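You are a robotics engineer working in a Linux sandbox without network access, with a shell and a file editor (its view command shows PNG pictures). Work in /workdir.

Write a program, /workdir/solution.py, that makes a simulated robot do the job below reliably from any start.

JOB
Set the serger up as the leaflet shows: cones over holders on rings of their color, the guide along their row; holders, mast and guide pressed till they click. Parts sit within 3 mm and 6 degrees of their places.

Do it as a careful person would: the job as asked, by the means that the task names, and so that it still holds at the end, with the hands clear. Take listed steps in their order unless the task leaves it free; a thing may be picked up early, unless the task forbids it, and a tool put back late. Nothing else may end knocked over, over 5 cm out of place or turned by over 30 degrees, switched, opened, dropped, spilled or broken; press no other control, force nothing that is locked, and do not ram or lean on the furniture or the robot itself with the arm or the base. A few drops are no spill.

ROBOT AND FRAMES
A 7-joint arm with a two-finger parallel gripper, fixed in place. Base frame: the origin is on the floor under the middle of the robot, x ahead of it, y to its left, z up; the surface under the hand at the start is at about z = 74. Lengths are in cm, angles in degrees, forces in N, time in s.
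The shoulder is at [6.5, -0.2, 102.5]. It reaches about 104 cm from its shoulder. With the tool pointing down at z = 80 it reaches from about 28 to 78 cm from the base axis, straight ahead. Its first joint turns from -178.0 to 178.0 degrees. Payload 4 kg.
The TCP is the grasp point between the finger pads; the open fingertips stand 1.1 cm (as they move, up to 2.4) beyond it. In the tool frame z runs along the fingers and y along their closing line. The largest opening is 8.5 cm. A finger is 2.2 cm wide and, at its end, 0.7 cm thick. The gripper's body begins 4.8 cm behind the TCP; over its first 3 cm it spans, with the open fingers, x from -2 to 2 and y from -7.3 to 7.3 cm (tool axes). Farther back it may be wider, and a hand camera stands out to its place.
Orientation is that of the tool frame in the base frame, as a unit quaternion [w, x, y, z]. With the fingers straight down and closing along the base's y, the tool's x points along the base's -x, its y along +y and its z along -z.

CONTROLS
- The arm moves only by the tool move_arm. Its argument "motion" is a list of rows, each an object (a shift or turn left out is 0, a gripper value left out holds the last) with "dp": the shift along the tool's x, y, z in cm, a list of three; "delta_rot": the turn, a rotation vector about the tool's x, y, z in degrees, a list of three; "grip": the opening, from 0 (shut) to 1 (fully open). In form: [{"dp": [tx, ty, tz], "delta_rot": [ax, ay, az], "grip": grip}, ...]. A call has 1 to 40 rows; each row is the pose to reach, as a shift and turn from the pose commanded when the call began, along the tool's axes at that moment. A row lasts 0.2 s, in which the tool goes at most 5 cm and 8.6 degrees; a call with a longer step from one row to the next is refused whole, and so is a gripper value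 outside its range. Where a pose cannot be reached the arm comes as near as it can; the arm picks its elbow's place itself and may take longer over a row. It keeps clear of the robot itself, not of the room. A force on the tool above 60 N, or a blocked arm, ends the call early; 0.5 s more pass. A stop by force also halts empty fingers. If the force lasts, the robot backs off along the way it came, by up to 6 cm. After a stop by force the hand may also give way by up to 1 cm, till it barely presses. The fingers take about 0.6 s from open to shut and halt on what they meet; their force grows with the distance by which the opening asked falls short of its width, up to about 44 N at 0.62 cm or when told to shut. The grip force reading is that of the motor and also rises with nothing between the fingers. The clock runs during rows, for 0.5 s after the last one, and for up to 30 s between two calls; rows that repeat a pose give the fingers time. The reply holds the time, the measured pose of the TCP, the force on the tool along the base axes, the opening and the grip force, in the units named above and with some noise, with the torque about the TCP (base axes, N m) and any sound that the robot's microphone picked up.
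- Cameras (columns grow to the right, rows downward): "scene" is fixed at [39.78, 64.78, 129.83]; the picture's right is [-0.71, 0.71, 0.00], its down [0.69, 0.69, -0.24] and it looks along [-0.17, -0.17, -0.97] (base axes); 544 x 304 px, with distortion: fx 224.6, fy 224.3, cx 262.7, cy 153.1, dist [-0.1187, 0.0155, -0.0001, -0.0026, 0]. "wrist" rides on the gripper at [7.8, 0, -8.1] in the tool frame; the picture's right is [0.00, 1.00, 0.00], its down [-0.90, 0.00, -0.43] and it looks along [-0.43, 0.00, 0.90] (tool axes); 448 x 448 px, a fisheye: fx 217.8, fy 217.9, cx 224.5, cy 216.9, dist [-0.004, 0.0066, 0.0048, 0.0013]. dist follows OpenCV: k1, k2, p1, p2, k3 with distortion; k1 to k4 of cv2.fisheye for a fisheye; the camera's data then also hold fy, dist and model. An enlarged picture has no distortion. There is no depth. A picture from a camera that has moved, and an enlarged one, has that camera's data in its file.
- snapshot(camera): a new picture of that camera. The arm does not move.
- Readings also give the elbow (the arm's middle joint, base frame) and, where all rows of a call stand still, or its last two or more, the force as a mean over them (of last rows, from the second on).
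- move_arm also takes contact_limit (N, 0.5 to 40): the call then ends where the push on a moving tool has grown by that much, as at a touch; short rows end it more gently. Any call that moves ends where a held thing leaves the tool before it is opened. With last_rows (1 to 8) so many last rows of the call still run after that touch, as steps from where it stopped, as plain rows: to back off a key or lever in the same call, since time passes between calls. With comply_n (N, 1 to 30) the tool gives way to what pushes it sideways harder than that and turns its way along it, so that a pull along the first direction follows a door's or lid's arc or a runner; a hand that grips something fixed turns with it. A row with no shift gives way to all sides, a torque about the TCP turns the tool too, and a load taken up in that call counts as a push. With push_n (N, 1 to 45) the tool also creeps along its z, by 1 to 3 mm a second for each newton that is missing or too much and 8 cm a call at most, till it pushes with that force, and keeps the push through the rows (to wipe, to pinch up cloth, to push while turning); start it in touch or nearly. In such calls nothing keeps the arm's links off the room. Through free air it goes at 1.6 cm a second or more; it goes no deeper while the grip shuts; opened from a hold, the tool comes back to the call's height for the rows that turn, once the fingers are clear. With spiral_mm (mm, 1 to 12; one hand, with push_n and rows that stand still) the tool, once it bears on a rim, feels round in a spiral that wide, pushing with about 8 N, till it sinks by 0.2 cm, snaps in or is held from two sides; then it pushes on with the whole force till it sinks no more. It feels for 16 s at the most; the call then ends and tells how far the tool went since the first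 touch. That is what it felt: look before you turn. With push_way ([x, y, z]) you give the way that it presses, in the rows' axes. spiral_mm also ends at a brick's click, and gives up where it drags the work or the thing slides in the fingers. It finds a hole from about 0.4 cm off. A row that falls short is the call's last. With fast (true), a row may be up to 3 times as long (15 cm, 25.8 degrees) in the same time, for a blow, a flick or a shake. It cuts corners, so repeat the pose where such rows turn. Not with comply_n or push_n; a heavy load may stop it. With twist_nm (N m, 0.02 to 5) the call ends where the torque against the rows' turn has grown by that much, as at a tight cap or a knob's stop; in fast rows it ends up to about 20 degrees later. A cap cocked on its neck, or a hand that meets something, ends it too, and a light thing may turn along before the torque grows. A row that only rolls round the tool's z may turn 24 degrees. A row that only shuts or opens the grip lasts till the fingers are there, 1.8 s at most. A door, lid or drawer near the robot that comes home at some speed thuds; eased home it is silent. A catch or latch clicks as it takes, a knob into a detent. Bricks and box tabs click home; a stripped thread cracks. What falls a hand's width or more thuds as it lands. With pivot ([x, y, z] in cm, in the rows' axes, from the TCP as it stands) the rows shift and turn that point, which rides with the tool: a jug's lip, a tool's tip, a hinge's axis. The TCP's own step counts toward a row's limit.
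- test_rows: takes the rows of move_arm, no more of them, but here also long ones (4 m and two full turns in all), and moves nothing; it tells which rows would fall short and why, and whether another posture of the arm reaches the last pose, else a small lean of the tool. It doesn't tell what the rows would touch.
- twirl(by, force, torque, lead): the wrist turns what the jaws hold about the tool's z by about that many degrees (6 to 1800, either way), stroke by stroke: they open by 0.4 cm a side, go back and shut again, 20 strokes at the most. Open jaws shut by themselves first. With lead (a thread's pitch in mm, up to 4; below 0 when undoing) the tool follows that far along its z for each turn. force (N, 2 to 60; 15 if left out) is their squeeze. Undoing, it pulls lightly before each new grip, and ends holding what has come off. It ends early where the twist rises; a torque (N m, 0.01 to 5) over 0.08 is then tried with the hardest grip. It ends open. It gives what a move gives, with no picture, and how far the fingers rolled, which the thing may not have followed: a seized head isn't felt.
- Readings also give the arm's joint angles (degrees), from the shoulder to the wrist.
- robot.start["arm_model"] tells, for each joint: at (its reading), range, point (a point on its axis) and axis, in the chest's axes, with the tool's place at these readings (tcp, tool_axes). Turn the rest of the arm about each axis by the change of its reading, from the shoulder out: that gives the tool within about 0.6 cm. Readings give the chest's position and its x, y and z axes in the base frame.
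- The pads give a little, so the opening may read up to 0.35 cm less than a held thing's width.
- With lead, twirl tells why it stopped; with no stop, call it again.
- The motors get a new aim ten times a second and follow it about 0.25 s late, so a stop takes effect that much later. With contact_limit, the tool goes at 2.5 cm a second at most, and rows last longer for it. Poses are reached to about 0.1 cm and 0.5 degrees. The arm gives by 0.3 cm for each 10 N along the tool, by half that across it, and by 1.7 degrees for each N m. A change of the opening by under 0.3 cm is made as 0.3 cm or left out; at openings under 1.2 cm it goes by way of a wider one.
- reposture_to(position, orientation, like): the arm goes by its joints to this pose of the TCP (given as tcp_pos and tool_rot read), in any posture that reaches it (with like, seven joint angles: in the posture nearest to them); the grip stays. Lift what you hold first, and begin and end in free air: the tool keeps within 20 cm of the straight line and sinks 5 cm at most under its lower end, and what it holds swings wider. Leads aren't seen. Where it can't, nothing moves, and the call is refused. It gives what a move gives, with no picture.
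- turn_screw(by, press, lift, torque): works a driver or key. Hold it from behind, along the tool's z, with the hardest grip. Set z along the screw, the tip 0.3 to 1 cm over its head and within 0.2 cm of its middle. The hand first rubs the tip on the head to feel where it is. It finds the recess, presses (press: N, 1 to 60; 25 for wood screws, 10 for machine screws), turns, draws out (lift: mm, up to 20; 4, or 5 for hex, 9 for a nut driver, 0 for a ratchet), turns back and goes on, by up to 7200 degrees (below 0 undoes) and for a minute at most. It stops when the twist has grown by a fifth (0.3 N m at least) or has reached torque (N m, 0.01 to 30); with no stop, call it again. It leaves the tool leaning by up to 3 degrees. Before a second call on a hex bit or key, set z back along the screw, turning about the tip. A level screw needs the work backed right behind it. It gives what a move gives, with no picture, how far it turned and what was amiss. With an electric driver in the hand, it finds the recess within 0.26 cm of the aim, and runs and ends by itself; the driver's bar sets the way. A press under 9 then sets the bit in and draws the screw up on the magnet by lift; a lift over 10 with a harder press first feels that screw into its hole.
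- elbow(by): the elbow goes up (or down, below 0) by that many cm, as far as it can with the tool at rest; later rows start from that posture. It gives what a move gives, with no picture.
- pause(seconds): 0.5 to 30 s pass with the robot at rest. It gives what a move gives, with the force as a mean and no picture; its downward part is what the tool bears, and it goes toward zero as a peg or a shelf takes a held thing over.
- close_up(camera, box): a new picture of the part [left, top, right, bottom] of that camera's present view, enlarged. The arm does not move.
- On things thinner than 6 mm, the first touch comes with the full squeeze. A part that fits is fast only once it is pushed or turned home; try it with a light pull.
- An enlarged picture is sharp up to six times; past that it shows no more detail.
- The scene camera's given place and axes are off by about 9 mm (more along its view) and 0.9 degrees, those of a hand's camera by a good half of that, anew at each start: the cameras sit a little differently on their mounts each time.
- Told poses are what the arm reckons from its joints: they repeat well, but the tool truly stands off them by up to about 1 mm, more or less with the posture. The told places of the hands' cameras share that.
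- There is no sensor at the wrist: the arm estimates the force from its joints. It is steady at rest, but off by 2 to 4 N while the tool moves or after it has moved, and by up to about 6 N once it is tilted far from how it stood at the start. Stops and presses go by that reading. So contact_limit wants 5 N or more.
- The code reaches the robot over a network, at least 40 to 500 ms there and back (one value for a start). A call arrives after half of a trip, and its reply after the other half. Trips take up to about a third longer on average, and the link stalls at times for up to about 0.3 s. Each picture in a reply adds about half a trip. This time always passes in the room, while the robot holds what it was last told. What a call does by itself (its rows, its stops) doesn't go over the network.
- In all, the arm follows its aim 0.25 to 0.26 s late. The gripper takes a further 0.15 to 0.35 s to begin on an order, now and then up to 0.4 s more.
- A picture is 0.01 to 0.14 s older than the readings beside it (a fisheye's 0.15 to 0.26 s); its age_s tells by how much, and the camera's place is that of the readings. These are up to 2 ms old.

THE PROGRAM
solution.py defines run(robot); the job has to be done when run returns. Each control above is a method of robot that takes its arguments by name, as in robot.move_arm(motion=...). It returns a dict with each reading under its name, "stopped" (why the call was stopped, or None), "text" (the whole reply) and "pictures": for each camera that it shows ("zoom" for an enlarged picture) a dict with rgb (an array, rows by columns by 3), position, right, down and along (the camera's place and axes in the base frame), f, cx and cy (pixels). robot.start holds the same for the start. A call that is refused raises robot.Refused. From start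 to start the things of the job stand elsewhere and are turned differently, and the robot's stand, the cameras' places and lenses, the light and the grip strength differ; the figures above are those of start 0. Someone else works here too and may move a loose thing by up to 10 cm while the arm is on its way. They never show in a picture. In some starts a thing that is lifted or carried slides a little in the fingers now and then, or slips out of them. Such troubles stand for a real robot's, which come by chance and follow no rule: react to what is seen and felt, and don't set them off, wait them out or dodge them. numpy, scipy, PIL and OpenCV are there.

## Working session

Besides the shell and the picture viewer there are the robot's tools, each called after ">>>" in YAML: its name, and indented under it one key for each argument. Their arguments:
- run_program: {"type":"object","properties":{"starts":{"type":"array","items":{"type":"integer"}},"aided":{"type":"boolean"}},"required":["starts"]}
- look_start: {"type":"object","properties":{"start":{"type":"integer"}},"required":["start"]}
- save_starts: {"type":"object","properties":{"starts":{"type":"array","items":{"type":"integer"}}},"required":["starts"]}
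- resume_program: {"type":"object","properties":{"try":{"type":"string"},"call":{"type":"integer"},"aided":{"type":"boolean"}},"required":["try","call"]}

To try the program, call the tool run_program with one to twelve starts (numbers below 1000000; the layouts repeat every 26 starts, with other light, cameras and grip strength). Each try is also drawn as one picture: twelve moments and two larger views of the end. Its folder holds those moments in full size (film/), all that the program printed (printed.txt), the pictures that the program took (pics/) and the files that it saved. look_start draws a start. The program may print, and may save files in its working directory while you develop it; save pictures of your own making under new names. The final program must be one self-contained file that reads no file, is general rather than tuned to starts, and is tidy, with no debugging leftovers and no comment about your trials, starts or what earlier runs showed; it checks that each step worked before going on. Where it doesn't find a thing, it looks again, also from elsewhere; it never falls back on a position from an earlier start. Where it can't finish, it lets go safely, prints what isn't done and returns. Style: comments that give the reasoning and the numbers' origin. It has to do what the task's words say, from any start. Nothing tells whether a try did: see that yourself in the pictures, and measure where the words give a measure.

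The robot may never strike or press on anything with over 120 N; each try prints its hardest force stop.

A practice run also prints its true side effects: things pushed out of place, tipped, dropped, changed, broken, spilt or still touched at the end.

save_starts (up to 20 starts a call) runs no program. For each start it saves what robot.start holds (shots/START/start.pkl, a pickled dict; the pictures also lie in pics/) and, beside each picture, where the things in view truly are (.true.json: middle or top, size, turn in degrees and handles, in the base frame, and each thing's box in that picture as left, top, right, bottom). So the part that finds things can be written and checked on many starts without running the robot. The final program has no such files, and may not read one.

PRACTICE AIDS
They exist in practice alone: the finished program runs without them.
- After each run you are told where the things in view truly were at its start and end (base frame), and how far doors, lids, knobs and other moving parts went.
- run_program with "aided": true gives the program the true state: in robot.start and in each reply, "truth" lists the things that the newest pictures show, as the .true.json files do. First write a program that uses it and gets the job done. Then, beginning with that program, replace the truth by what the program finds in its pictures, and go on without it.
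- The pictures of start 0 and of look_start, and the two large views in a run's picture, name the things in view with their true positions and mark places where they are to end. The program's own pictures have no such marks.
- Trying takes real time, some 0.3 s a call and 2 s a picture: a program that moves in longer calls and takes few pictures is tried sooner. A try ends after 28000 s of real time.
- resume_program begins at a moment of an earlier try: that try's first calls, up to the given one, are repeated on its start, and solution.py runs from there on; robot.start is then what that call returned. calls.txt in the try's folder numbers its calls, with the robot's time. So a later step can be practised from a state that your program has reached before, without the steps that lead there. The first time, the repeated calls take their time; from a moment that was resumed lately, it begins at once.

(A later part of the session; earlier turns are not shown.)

```bash
cd /workdir; cat dev/p3_view.py dev/hook.py dev/sub.py dev/pm.py dev/lmont.py
```

```text
# ---------------------------------------------------------------- pictures

def lookup(image, pixels):
    """The image's values at an array of pixels (rows by columns by 2); 0 outside it."""
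    pixels = np.clip(pixels, -10, 2000).astype(np.float32)
    return cv2.remap(image, pixels[..., 0], pixels[..., 1], cv2.INTER_LINEAR)


class View:
    """A picture of the wrist camera, fisheye or enlarged, with the camera's true pose."""

    def __init__(self, picture, mount):
        self.rgb = cv2.GaussianBlur(np.asarray(picture['rgb'], np.float32), (0, 0), 0.8)
        self.focal = np.array([picture['f'], picture.get('fy', picture['f'])])
        self.centre = np.array([picture['cx'], picture['cy']])
        self.fisheye = picture['dist'] if picture.get('model') == 'fisheye' else None
        self.told = np.eye(4)
        self.told[:3] = np.transpose([picture[key] for key in ('right', 'down', 'along', 'position')])
        self.remount(mount)

    def remount(self, mount):
        self.pose = self.told @ mount
        self.eye = self.pose[:3, 3]

    def project(self, points):
        local = (np.asarray(points) - self.eye) @ self.pose[:3, :3]
        if self.fisheye is None:
            scale = 1 / np.maximum(local[..., 2:], 0.1)
        else:
            off = np.maximum(norm(local[..., :2], axis=-1, keepdims=True), 1e-9)
            angle = np.arctan2(off, local[..., 2:])
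            scale = angle * np.polyval([*self.fisheye[::-1], 1], angle ** 2) / off
        return local[..., :2] * scale * self.focal + self.centre


def level_grid(middle, half, cell, z):
    """Points of a level square; looking them up in a picture gives a map seen from above."""
    ticks = np.arange(-half, half + cell / 2, cell)
    x, y = np.meshgrid(middle[0] + ticks, middle[1] + ticks)
    return np.dstack([x, y, np.full_like(x, z)])


def band(inner, outer, cell):
    """A kernel that averages over a ring."""
    ticks = np.arange(-int(outer / cell), int(outer / cell) + 1) * cell
    radius = np.hypot(*np.meshgrid(ticks, ticks))
    kernel = ((radius >= inner) & (radius <= outer)).astype(np.float32)
    return kernel / kernel.sum()


# ---------------------------------------------------------------- the rings

# Each ring's colour against grey, as weights on red, green and blue.
RING_TINTS = np.float32([(0.5, 0.5, -1), (1, -1, 0), (-1, 1, 0), (-0.5, -0.5, 1)])


def spot_rings(view):
    """The serger's rough pose, or None: where all four rings stand out, in a row and in order."""
    cell = 0.4
    grid = level_grid(view.eye, 50, cell, TABLE + PLATE)
    tints = np.log(lookup(view.rgb, view.project(grid)) + 10) @ RING_TINTS.T
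    ring = cv2.filter2D(tints, -1, band(2.7, 3.5, cell))
    inside = cv2.filter2D(tints, -1, band(0.0, 2.2, cell))
    contrast = ring - np.maximum(inside, 0)
    best, pose = 0.15, None                  # a ring gives 0.35 or more, wood grain next to 0
    for yaw in range(0, 360, 2):
        along = turn(z=yaw)[:2, 0] / cell
        rows = [cv2.warpAffine(contrast[..., k], np.c_[np.eye(2), -x * along], grid.shape[:2])
                for k, x in enumerate(RING_X)]
        score = np.prod(np.maximum(rows, 0), axis=0) ** 0.25 * (np.min(rows, axis=0) > 0.1)
        if score.max() > best:
            x, y, _ = grid.reshape(-1, 3)[score.argmax()]
            best, pose = score.max(), shift(x, y, TABLE) @ turn(z=yaw)
    return pose


def ring_edges(view, serger, search):
    """The rings' edges within `search` cm of where they are expected: for each its point in the
    serger's frame, the pixel where it was seen, and the edge's normal in cm per pixel."""
    offsets = np.linspace(-search, search, 41)
    spokes = lathe((0, 1))
    found = []
    for (x, tint), (radius, sign) in product(zip(RING_X, RING_TINTS), zip(RING_RADII, (1, -1))):
        def pixels(radii, directions=spokes):
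            return view.project(carry(serger, radii * directions + (x, 0, PLATE)))

        lines = pixels((radius + offsets)[:, None], spokes[:, None])
        profile = sign * lookup(view.rgb @ tint, lines)
        slope = np.gradient(profile, axis=1)
        peak = np.maximum(slope - slope.max(axis=1, keepdims=True) / 2, 1e-9)
        seen = pixels(radius + (peak @ offsets / peak.sum(axis=1))[:, None])
        tangent = pixels(radius, np.roll(spokes, 1, 0)) - pixels(radius, np.roll(spokes, -1, 0))
        normal = tangent[:, ::-1] * (1, -1)
        normal *= 2 * search / np.sum(normal * (lines[:, -1] - lines[:, 0]), axis=1, keepdims=True)
        good = (lookup(view.clear, lines).min(axis=1) > 0.99) & (np.ptp(profile, axis=1) > 12)
        good &= peak.sum(axis=1) > 2
        found.append(np.c_[radius * spokes + (x, 0, PLATE), seen, normal][good])
    return np.vstack(found)


def fit_rings(views, serger, mount, searches, free_mount):
    """Refines the serger's pose, and with `free_mount` the camera's mount as well.
    Also returns how many edge points agree to half a millimetre."""
    # The mount is off by about 0.5 cm and 0.5 degrees (task); the table's height is known.
    spread = np.array([5, 5, 10] + [0.5] * 6 * free_mount)

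    def unpack(x):
        x = np.r_[x * spread, np.zeros(6)]
        return serger @ shift(*x[:2]) @ turn(z=x[2]), mount @ shift(*x[3:6]) @ turn(*x[6:9])

    def misfit(x):
        new_serger, new_mount = unpack(x)
        rows = []
        for view, edge in zip(views, edges):
            view.remount(new_mount)
            miss = view.project(carry(new_serger, edge[:, :3])) - edge[:, 3:5]
            rows.append(np.sum(miss * edge[:, 5:], axis=1))
        return np.concatenate(rows + [0.05 * x])

    for search in searches:
        edges = [ring_edges(view, serger, search) for view in views]
        result = least_squares(misfit, np.zeros(len(spread)), loss='soft_l1', f_scale=0.05)
        agreeing = np.sum(abs(misfit(result.x)[:-len(spread)]) < 0.05)
        serger, mount = unpack(result.x)
    return serger, mount, agreeing


# ================= development hooks
import pickle as _pk, time as _tm
_LOG=[]
class _Spy:
    def __init__(s,r): s._r=r; s.start=r.start; s.Refused=r.Refused; s.n=0; s.last=r.start; s.truth=r.start.get('truth'); s.seen={}
    def __getattr__(s,name):
        f=getattr(s._r,name)
        def call(**k):
            import sys
            r=f(**k); s.n+=1
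            st=[]; fr=sys._getframe(1)
            while fr and fr.f_code.co_name not in('run','_run'): st.append(fr.f_code.co_name); fr=fr.f_back
            st='>'.join([x for x in st[::-1] if x not in('send','follow','<lambda>','<genexpr>','work','attempt')])
            if r.get('truth') is not None: s.truth=r['truth']
            if 'tcp_pos' in r:
                s.last=r
                ex={a:b for a,b in r.items() if a not in('time_s','tcp_pos','tool_rot','ft_force','ft_torque','grip_width','finger_force','joint angles','elbow','chest position','chest axes','text','pictures','truth','mean force') and not a.startswith(('joints allow','stopped in')) and b is not None}
                if 'stopped' in ex: ex['stopped']=ex['stopped'].replace('the force on the tool changed by as much as was asked','TOUCH').split('; the commanded')[0]
                T=shift(); T[:3,:3]=Rotation.from_quat(np.roll(r['tool_rot'],-1)).as_matrix()
                print(f"  #{s.n} {r['time_s']:.0f}s {st} p{r['tcp_pos']} a{np.round(hand_angles(T),1).tolist()} F{r['ft_force']} w{r['grip_width']} f{r['finger_force']:.0f} j3={r['joint angles'][2]:.0f}",{a:b for a,b in k.items() if a not in('motion','position','orientation','like','push_way')} or '',ex or '')
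            for c,p in (r.get('pictures') or {}).items():
                p=dict(p); p['rgb']=cv2.imencode('.jpg',np.asarray(p['rgb'])[...,::-1],[1,97,cv2.IMWRITE_JPEG_SAMPLING_FACTOR,cv2.IMWRITE_JPEG_SAMPLING_FACTOR_444])[1]
                J=_JOB[0] if _JOB else None
                p.update(n=s.n,tag=st,truth=r.get('truth'),tcp=s.last['tcp_pos'],rot=s.last['tool_rot'],w=s.last['grip_width'],mount=getattr(J,'mount',None),serger=getattr(J,'serger',None),white=getattr(J,'white',None),fits=[])
                _LOG.append(p); print(f"  #{s.n} pic {len(_LOG)-1} {st}")
            return r
        return call
_JOB=[]
_init=Job.__init__
def _i(s,*a): _JOB.append(s); _init(s,*a)
Job.__init__=_i
_run=run
def run(robot):
    np.set_printoptions(precision=2,suppress=True,linewidth=200)
    try: _run(_Spy(robot))
    finally: _pk.dump(_LOG,open('log.pkl','wb')); print('cpu %.0f'%_tm.process_time()); print(' '*1500)
def sub(f,a,b):
    f='/workdir/dev/'+f; s=open(f).read(); assert s.count(a)==1,(s.count(a),a); open(f,'w').write(s.replace(a,b))
import sys,cv2,numpy as np,pickle
sys.path.insert(0,'/workdir/dev')
from lmont import mont
L=pickle.load(open(sys.argv[1]+'/log.pkl','rb')); cols=int(sys.argv[2]); sz=int(sys.argv[3]); ims=[]
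for t in sys.argv[4:]:
    for i,p in enumerate(L):
        if (t in p['tag']) or str(i)==t or ('-' in t and t[0].isdigit() and int(t.split('-')[0])<=i<=int(t.split('-')[1])):
            im=cv2.imdecode(p['rgb'],1); s=sz/max(im.shape[:2]); im=cv2.resize(im,None,fx=s,fy=s,interpolation=cv2.INTER_CUBIC if s>1 else cv2.INTER_AREA)
            for u,ok in p.get('fits',[]):
                for q,o in zip(u,ok): cv2.circle(im,tuple(np.round(np.clip((q+.5)*s-.5,-99,9999)).astype(int)),1,(0,255,0) if o else (0,0,255),-1)
            cv2.putText(im,f"{i} {p['tag'][-int(sz/9):]}",(4,14),0,.45,(0,255,255),1); ims.append(im)
mont(ims,cols,'/tmp/a.png')
import sys,cv2,numpy as np,pickle
def mont(ims,cols,out='/tmp/a.png'):
    H=max(i.shape[0] for i in ims); W=max(i.shape[1] for i in ims)
    ims=[cv2.copyMakeBorder(i,0,H-i.shape[0],0,W-i.shape[1],0) for i in ims]
    while len(ims)%cols: ims.append(ims[0]*0)
    cv2.imwrite(out,np.vstack([np.hstack(ims[r:r+cols]) for r in range(0,len(ims),cols)]))
if __name__=='__main__':
    L=pickle.load(open(sys.argv[1]+'/log.pkl','rb')); out=sys.argv[2]; cols=int(sys.argv[3]); sz=int(sys.argv[4]); ims=[]
    for t in sys.argv[5:]:
        for i,p in enumerate(L):
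            if p['tag']==t or str(i)==t:
                im=p['rgb'][...,::-1].copy(); s=sz/max(im.shape[:2]); im=cv2.resize(im,None,fx=s,fy=s,interpolation=cv2.INTER_CUBIC if s>1 else cv2.INTER_AREA)
                cv2.putText(im,f"{i} {p['tag']}",(4,16),0,.5,(0,255,255),1); ims.append(im)
    mont(ims,cols,out)
```

```bash
cd /workdir; cat dev/x_job.py
```

```text
@dataclass
class Kind:
    name: str
    balls: np.ndarray
    width: float
    opening: float
    depth: float
    holds: list
    period: float = 0

def round_holds(z): return [((0,0,z),h) for h in range(0,360,15)]
HOLDER=Kind('cone holder',np.vstack([np.c_[lathe((0.9,1.5))[::6],np.full(6,1.1)],[(0,0,3,1.5)]]),2.35,4.2,0.7,round_holds(3.45))
CONE=Kind('serger cone',np.vstack([np.c_[lathe((1,2))[::6],np.full(6,1.3)],chain((0,0,3,3),(0,0,9,2.4),4)]),4.9,6.6,0.5,round_holds(7.0))
MAST=Kind('thread mast',chain((0,0,.6,.9),(0,0,23.8,.9),18),1.6,4.0,1.8,round_holds(20.5))
BLOCK=Kind('mast block',np.array([(x,y,1.7,2.2) for x,y in product((-2.6,0,2.6),repeat=2)]),0,0,0,[])
GUIDE=Kind('thread guide',np.vstack([chain((-12,0,1,1.1),(12,0,1,1.1),17),[(0,0,1.4,1.5)]]),2.2,4.2,1.0,[((0,0,1.6),h+d) for h in(0,180) for d in (0,-15,15)],180)
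CATCHER=Kind('trim catcher',np.array([(x,y,z,1.5) for x,y,z in product((-3.9,-1.3,1.3,3.9),(-1.5,1.5),(1.2,3.8))]),.25,2.0,1.3,[((0,y,3.7),h) for y in(-2.48,2.48) for h in(0,180)]+[((x,0,3.7),h) for x in(-4.88,4.88) for h in(90,270)],180)

@dataclass(eq=False)
class Part:
    kind: Kind
    pose: np.ndarray
    colour: str=''

class Job:
    def __init__(self, robot):
        self.robot=robot; self.arm=Arm(robot); self.mount=np.eye(4); self.serger=None; self.parts=[]
    def view(self, points=None, margin=4):
        if points is None:
            v=View(self.robot.snapshot(camera='wrist')['pictures']['wrist'],self.mount)
        else:
            lens=View(self.robot.start['pictures']['wrist'],self.mount); lens.told=self.arm.pose@CAMERA; lens.remount(self.mount)
            u=lens.project(points); lo,hi=u.min(0),u.max(0); half=max(37,(hi-lo).max()/2+margin); c=(lo+hi)/2
            box=np.clip(np.r_[c-half,c+half],0,447).round().astype(int).tolist()
            v=View(self.robot.close_up(camera='wrist',box=box)['pictures']['zoom'],self.mount)
        v.clear=np.ones(v.rgb.shape[:2],np.float32)
        for b in carry_balls(self.arm.pose,np.vstack([finger_balls(self.arm.opening),HAND_BALLS[:2]])):
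            u=v.project(b[:3]+b[3]*lathe((-.7,.7),(0,1),(.7,.7))[::4]); cv2.fillConvexPoly(v.clear,cv2.convexHull(np.clip(u,-9999,9999).astype(np.int32)),0)
        return v
    def clearance(self, pose, opening, skip=None, held=None, hand=True):
        j=wrist_and_elbow(pose)
        balls=[carry_balls(pose,np.vstack([finger_balls(opening),HAND_BALLS])),chain((*j[0],5),(*j[1],5.5),6)] if hand else []
        if held is not None: balls.append(carry_balls(pose@held,skip.kind.balls))
        balls=np.vstack(balls)
        oth=np.vstack([carry_balls(p.pose,p.kind.balls) for p in self.parts if p is not skip]+[carry_balls(self.serger,chain((x,0,4,.5),(x,0,7.8,.5),4)) for x in RING_X])
        d=(cdist(balls[:,:3],oth[:,:3])-oth[:,3]).min(1)
        q=carry(inv(self.serger),balls[:,:3]); B=SERGER_BOXES
        d=np.minimum(d,norm(np.maximum(np.maximum(B[:,::2]-q[:,None],q[:,None]-B[:,1::2]),0),axis=2).min(1))
        return (d-balls[:,3]).min()
    def travel(self,goal,skip=None,held=None):
        a=self.arm; start=a.pose; best=None
        def lifted(T,z):
            T=shift(z=max(0,z-T[2,3]))@T
            for _ in range(15):
                if reachable(T): break
                T=shift(*(-2*turn(z=azimuth(T))[:3,0]))@T
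            return T
        for z in np.arange(min(start[2,3],goal[2,3]),126,4):
            A,B=lifted(start,z),lifted(goal,z); mid=between(A,B); path=between(start,A)+mid+between(B,goal)
            if not all(map(reachable,path)): continue
            c=[self.clearance(T,a.opening,skip if held is not None else None,held) for T in path]
            sc=min(min(c)-min(c[0],c[-1],3)+.3,0)
            if best is None or sc>best[0]: best=sc,path,z,min(c)
            if sc>=0: break
        print('travel z',best[2:],best[0]); a.follow(best[1])
    def cost(self,T,opening,part):
        if not reachable(T) or not reachable(shift(z=9)@T): return 1e9
        c=min(self.clearance(shift(z=z)@T,opening,part) for z in(0,4,8))
        return 30*max(0,2.5-c)**2+1000*(c<.2)+abs(wrap(hand_angles(T)[0]-azimuth(T)))/30
    def plan(self,part,target):
        k=part.kind; best=(1e9,)
        for lean in (0,10,20,30,35):
            pc=None
            for hold,h in k.holds:
                G=hand_pose(np.add(hold,(0,0,.9*np.sin(np.radians(lean)))),h,lean)@shift(z=k.depth-fingertip(k.width))
                c=self.cost(part.pose@G,k.opening,part)+lean*2
                if c>=best[0]: continue
                if k.period or pc is None:
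                    pc=min(((self.cost(target@turn(z=s)@G,k.width+1.2,part),s,target@turn(z=s)@G) for s in range(0,360,k.period or 15)),key=lambda x:x[0])
                if c+pc[0]<best[0]: best=(c+pc[0],part.pose@G,pc[2],inv(G))
        print('plan',k.name,best[0],np.round(hand_angles(best[1])),np.round(hand_angles(best[2])),self.clearance(best[1],k.opening,part),self.clearance(best[2],k.width+1.2,part))
        return best[1:]
    def cam_pose(self,eye,h,lean):
        return hand_pose(eye,h,lean)@shift(*-CAMERA[:3,3])
    def setup(self):
        a=self.arm
        a.follow([shift(z=z)@a.pose for z in np.linspace(0,118-a.pose[2,3],6)[1:]])
        for i,az in enumerate((25,-25,70)):
            T=hand_pose(SHOULDER+carry(turn(z=az),(45,0,14)),az,20)
            a.unwind(T) if i==0 else a.go(T)
            a.follow([T]); S=spot_rings(self.view())
            if S is not None: break
        self.serger=S; yaw=bearing(S[:,0]); views=[]
        rings=carry(S,slab(32,9,PLATE,PLATE))
        for eye,h,lean in (((-2,6,48),10,25),((0,8,42),-80,10),((-8,4,42),0,30),((0,3,42),95,15)):
            a.go(self.cam_pose(carry(S,eye),yaw+h,lean)); views.append(self.view(rings))
        self.serger,self.mount,n=fit_rings(views,S,self.mount,(1.0,.6,.35),True)
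        print('serger',self.serger[:3,3],bearing(self.serger[:,0]),self.mount[:3,3],Rotation.from_matrix(self.mount[:3,:3]).as_rotvec(degrees=True),n)
        things={}
        for eye in ((-5,45,52),(3,20,52),(-12,2,52),(-5,-38,52)):
            e=carry(S,eye); a.go(self.cam_pose(e,bearing(e-SHOULDER),30)); self.view()
            for t in self.robot.truth: things[tuple(t['centre'])]=t
            v=self.view(carry(S,slab(50,50,0,0)+(0,eye[1],0)))
            for t in self.robot.truth: things[tuple(t['centre'])]=t
            views.append(v)
        for t in things.values():
            k=[k for k in(HOLDER,CONE,MAST,BLOCK,GUIDE,CATCHER) if k.name==t['name']]
            if k and k[0] is not BLOCK: self.parts.append(Part(k[0],shift(*t['centre'][:2],t['foot_top_z'][0])@turn(z=t['yaw'])))
            if k==[] : print(t)
            if k and k[0] is MAST: self.parts.append(Part(BLOCK,shift(*t['centre'][:2],74)@turn(z=t['yaw'])))
        for p in self.parts:
            if p.kind is CONE:
                c=np.array([lookup(v.rgb,v.project(carry(p.pose,lathe((9.3,1.8))))[None])[0] for v in views[4:6]]).reshape(-1,3).mean(0); hue=cv2.cvtColor(c[None,None],cv2.COLOR_RGB2HSV)[0,0,0]
                p.colour=COLOURS[np.argmin(abs(wrap(hue-np.array([45,0,130,228]))))]
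            print(p.kind.name,p.colour,(inv(self.serger)@p.pose)[:3,3])
    def refresh(self):
        self.view(); moved=False
        for t in self.robot.truth:
            ps=[p for p in self.parts if p.kind.name==t['name']]
            if ps:
                p=min(ps,key=lambda p:norm(p.pose[:2,3]-t['centre'][:2]))
                if norm(p.pose[:2,3]-t['centre'][:2])>.3:
                    print('MOVED',p.pose[:3,3],t); moved=True
                    p.pose=shift(*t['centre'][:2],t['foot_top_z'][0])@turn(z=t['yaw'])
        return moved
    def show(self,part,T,what):
        self.view(carry(T,part.kind.balls[:,:3]),25)
        t=[t for t in self.robot.truth if t['name']==part.kind.name]
        if t: t=min(t,key=lambda t:norm(T[:2,3]-t['centre'][:2])); print(what,'expected',T[:3,3],'true',t['centre'],t['foot_top_z'],t['tilt'],t['yaw'])
    def do(self,part,*a):
        for _ in range(3):
            try: return self.do1(part,*a)
            except Slipped:
                print('SLIPPED',part.kind.name); self.robot.pause(seconds=2); self.refresh(); self.show(part,part.pose,'fallen')
                t=[t for t in self.robot.truth if t['name']==part.kind.name]
                if any(x['tilt']>5 for x in t): print('TIPPED',t); self.arm.grip(4); return
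    def do1(self,part,target,rise,press):
        a=self.arm; k=part.kind; target=self.serger@target
        a.grip(k.opening)
        for _ in range(3):
            pick,put,held=self.plan(part,target)
            self.travel(shift(z=8)@pick)
            if not self.refresh(): break
        self.show(part,part.pose,'hover')
        a.feel(pick); a.settle(pick); a.grip(0); a.held_width=a.opening
        a.go(shift(z=5)@pick,1.5); self.show(part,a.pose@held,'lifted')
        self.travel(shift(z=rise+3)@put,part,held); a.settle(shift(z=rise+.7)@put); self.view(); self.show(part,a.pose@held,'over')
        left=a.feel(shift(z=-.5)@put)-.5; print('left',left); self.show(part,a.pose@held,'touch')
        if press and left<rise-.4:
            c=a.clicks
            for f in (20,32,45,45):
                a.send([a.pose]*8,push_n=f,comply_n=3,push_way=(-a.pose[2,:3]).tolist()); print('height',a.pose[2,3]-put[2,3])
                if a.clicks>c: break
            self.show(part,a.pose@held,'pressed')
            a.send([a.pose]*6,push_n=2,comply_n=3,push_way=(-a.pose[2,:3]).tolist())
        a.grip(k.width+1.2); a.go(shift(z=8)@put,2); part.pose=target; self.show(part,target,'done')
    def work(self):
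        self.setup()
        H=[p for p in self.parts if p.kind is HOLDER]
        for p,x in zip(H,RING_X[::-1]): self.do(p,shift(x,0,PLATE),5,True)
        for c,x in list(zip(COLOURS,RING_X))[::-1]: self.do([p for p in self.parts if p.colour==c][0],shift(x,0,PLATE),5,False)
        g=lambda k:[p for p in self.parts if p.kind is k][0]
        self.do(g(MAST),shift(*SOCKET)@shift(z=-MAST_FOOT),MAST_FOOT,True)
        self.do(g(GUIDE),shift(*SOCKET)@shift(z=MAST_SHOULDER-MAST_FOOT),2,True)
        self.do(g(CATCHER),shift(*TRAY),1.6,False)

def run(robot):
    Job(robot).work()
```

View /workdir/start0/pics/000_scene.png

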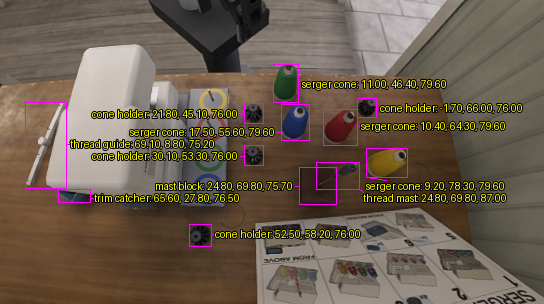

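```bash
cd /workdir; ls runs/011_start7 shots/0 shots/0/*; grep pic runs/011_start7/printed.txt | awk '{print $3,$4}' | tr '\n' ';'; python dev/pm.py runs/011_start7 4 448 0-12
```

```text
shots/0/start.pkl

runs/011_start7:
calls.txt
film
film.png
log.pkl
pics
printed.txt
solution.py

shots/0:
pics
start.pkl

shots/0/pics:
000_scene.json
000_scene.png
000_scene.true.json
000_wrist.json
000_wrist.png
000_wrist.true.json
0 setup>view;1 setup>view;2 setup>view;3 setup>view;4 setup>view;5 setup>view;6 setup>view;7 setup>view;8 setup>view;9 setup>view;10 setup>view;11 setup>view;12 setup>view;13 do>do1>refresh>view;14 do>do1>show>view;15 do>do1>show>view;16 do>do1>view;17 do>do1>show>view;18 do>do1>show>view;19 do>do1>show>view;20 do>do1>refresh>view;21 do>do1>show>view;22 do>do1>show>view;23 do>do1>view;24 do>do1>show>view;25 do>do1>show>view;26 do>do1>show>view;27 do>do1>show>view;28 do>do1>refresh>view;29 do>do1>show>view;30 do>do1>show>view;31 do>do1>view;32 do>do1>show>view;33 do>do1>show>view;34 do>do1>show>view;35 do>do1>show>view;36 do>do1>refresh>view;37 do>do1>show>view;38 do>do1>show>view;39 do>do1>view;40 do>do1>show>view;41 do>do1>show>view;42 do>do1>show>view;43 do>do1>show>view;44 do>do1>refresh>view;45 do>do1>show>view;46 do>do1>show>view;47 do>do1>view;48 do>do1>show>view;49 do>do1>show>view;50 do>do1>show>view;51 do>do1>refresh>view;52 do>do1>show>view;53 do>do1>show>view;54 do>do1>view;55 do>do1>show>view;56 do>do1>show>view;57 do>do1>show>view;58 do>do1>refresh>view;59 do>do1>show>view;60 do>do1>show>view;61 do>do1>view;62 do>do1>show>view;63 do>do1>show>view;64 do>do1>show>view;65 do>do1>refresh>view;66 do>do1>show>view;67 do>do1>show>view;68 do>do1>view;69 do>do1>show>view;70 do>do1>show>view;71 do>do1>show>view;72 do>do1>refresh>view;73 do>do1>show>view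;74 do>do1>show>view;75 do>do1>view;76 do>do1>show>view;77 do>do1>show>view;78 do>do1>show>view;79 do>do1>refresh>view;80 do>do1>refresh>view;81 do>do1>show>view;82 do>do1>show>view;83 do>do1>view;84 do>do1>show>view;85 do>do1>show>view;86 do>do1>show>view;87 do>do1>show>view;88 do>do1>refresh>view;89 do>do1>refresh>view;90 do>do1>show>view;91 do>do1>show>view;92 do>do1>view;93 do>do1>show>view;94 do>do1>show>view;95 do>do1>show>view;
```

View /tmp/a.png

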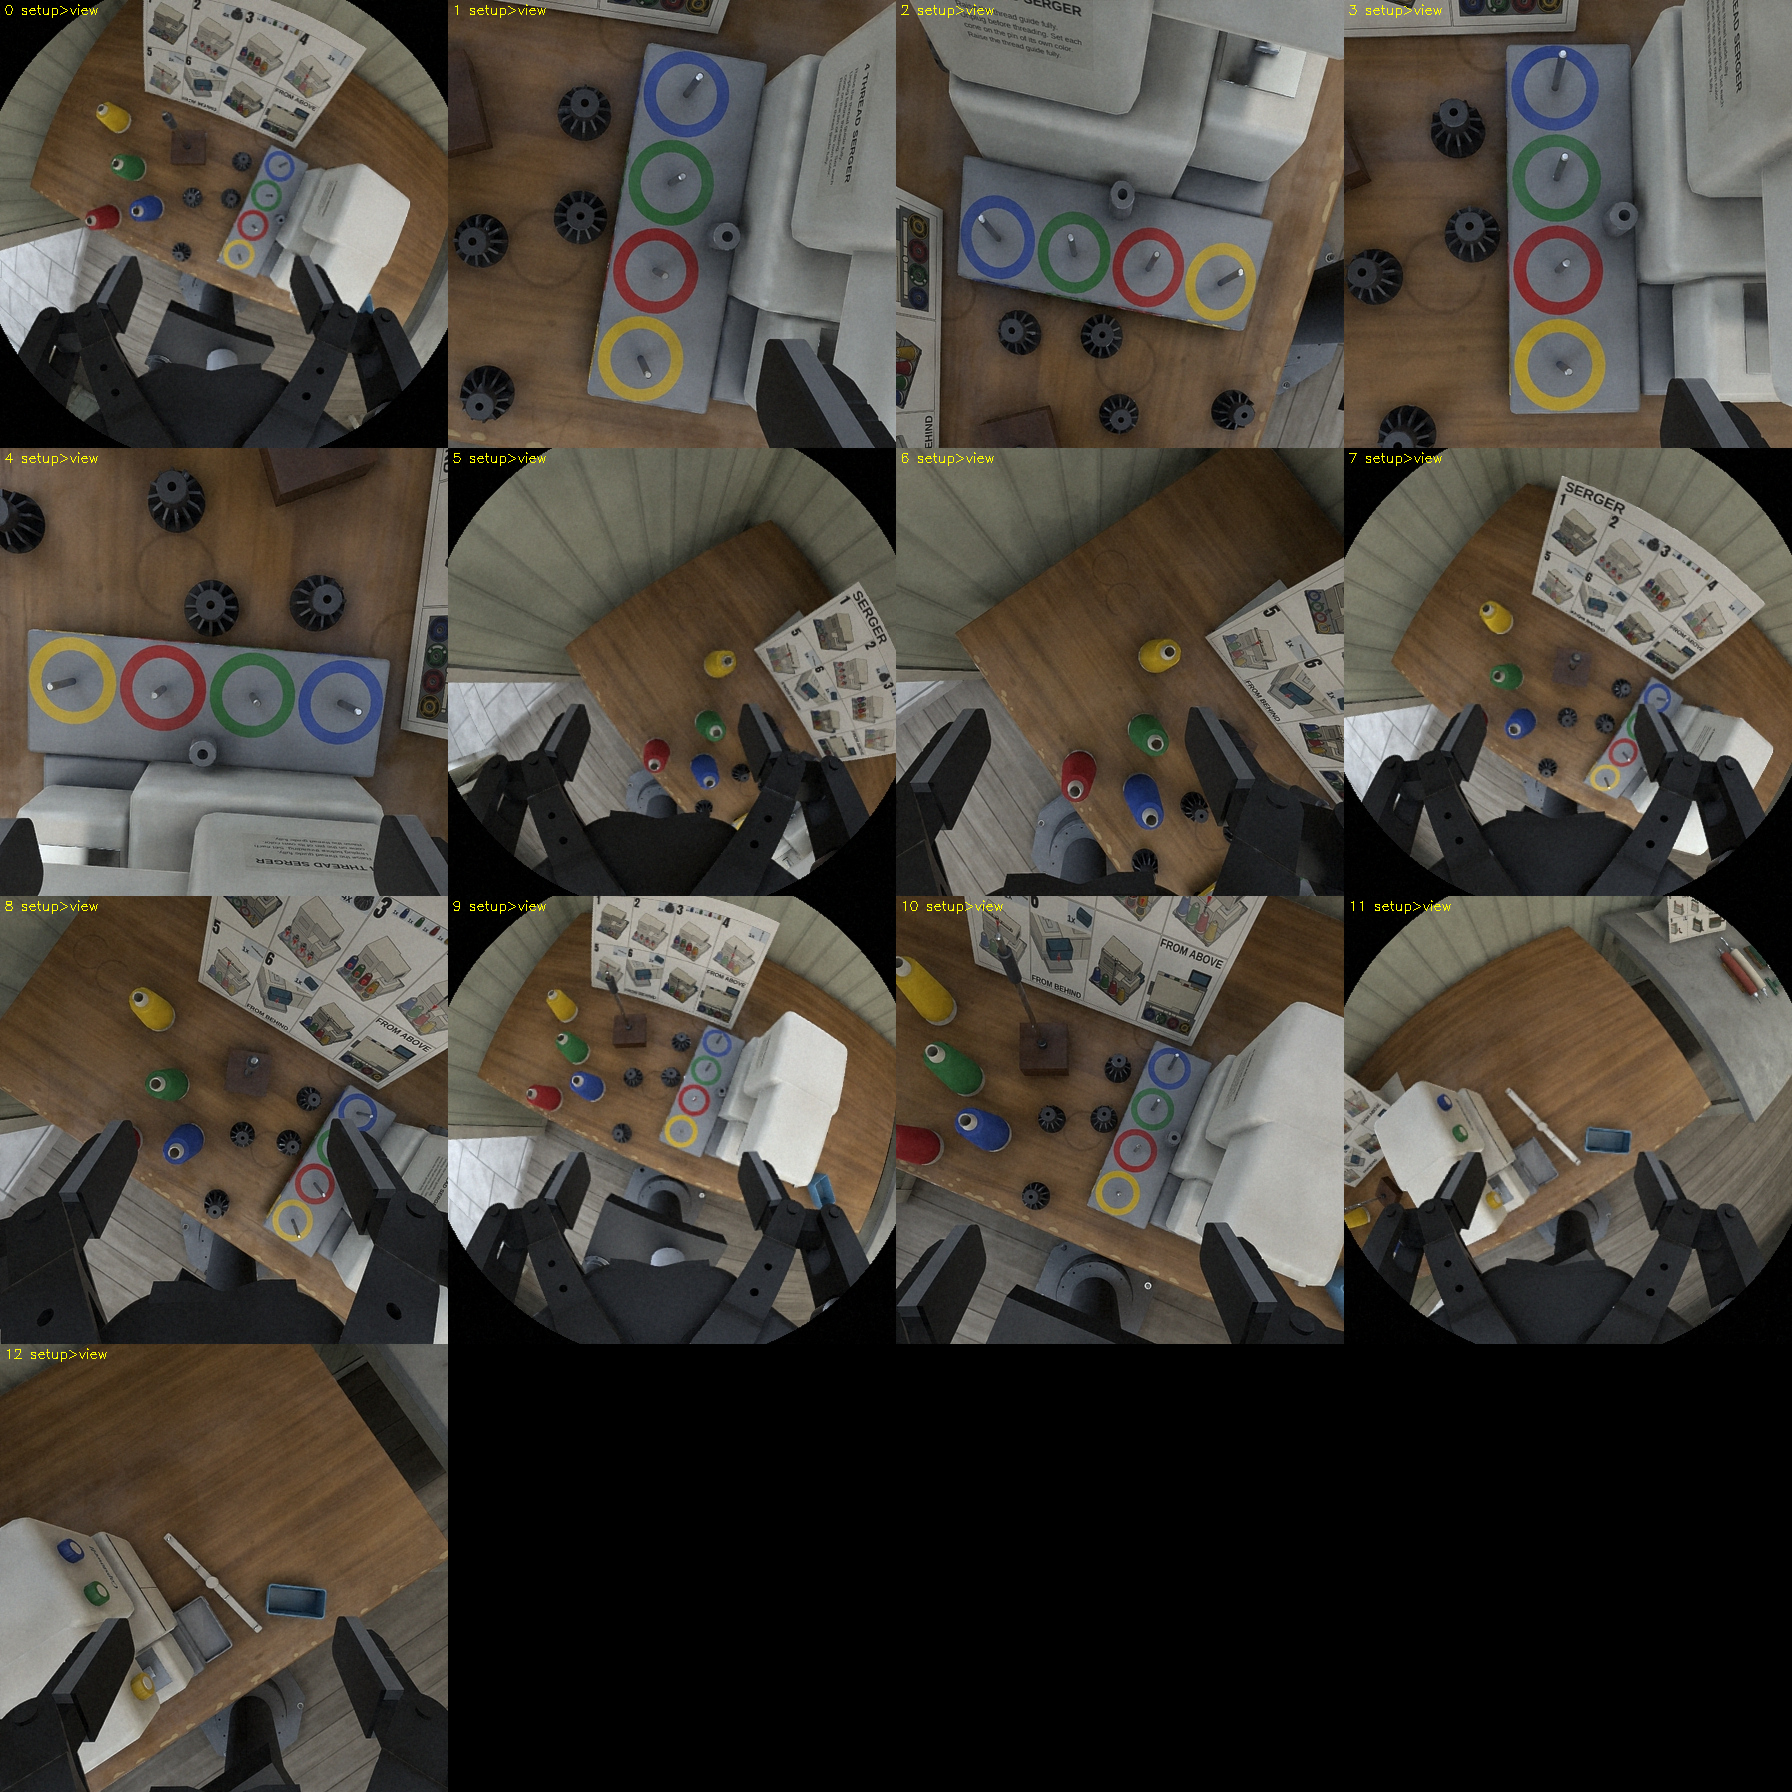

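```bash
cd /workdir; python dev/pm.py runs/011_start7 5 380 13-19 44-50 72-78 81-84 
```

```text
(no output)
```

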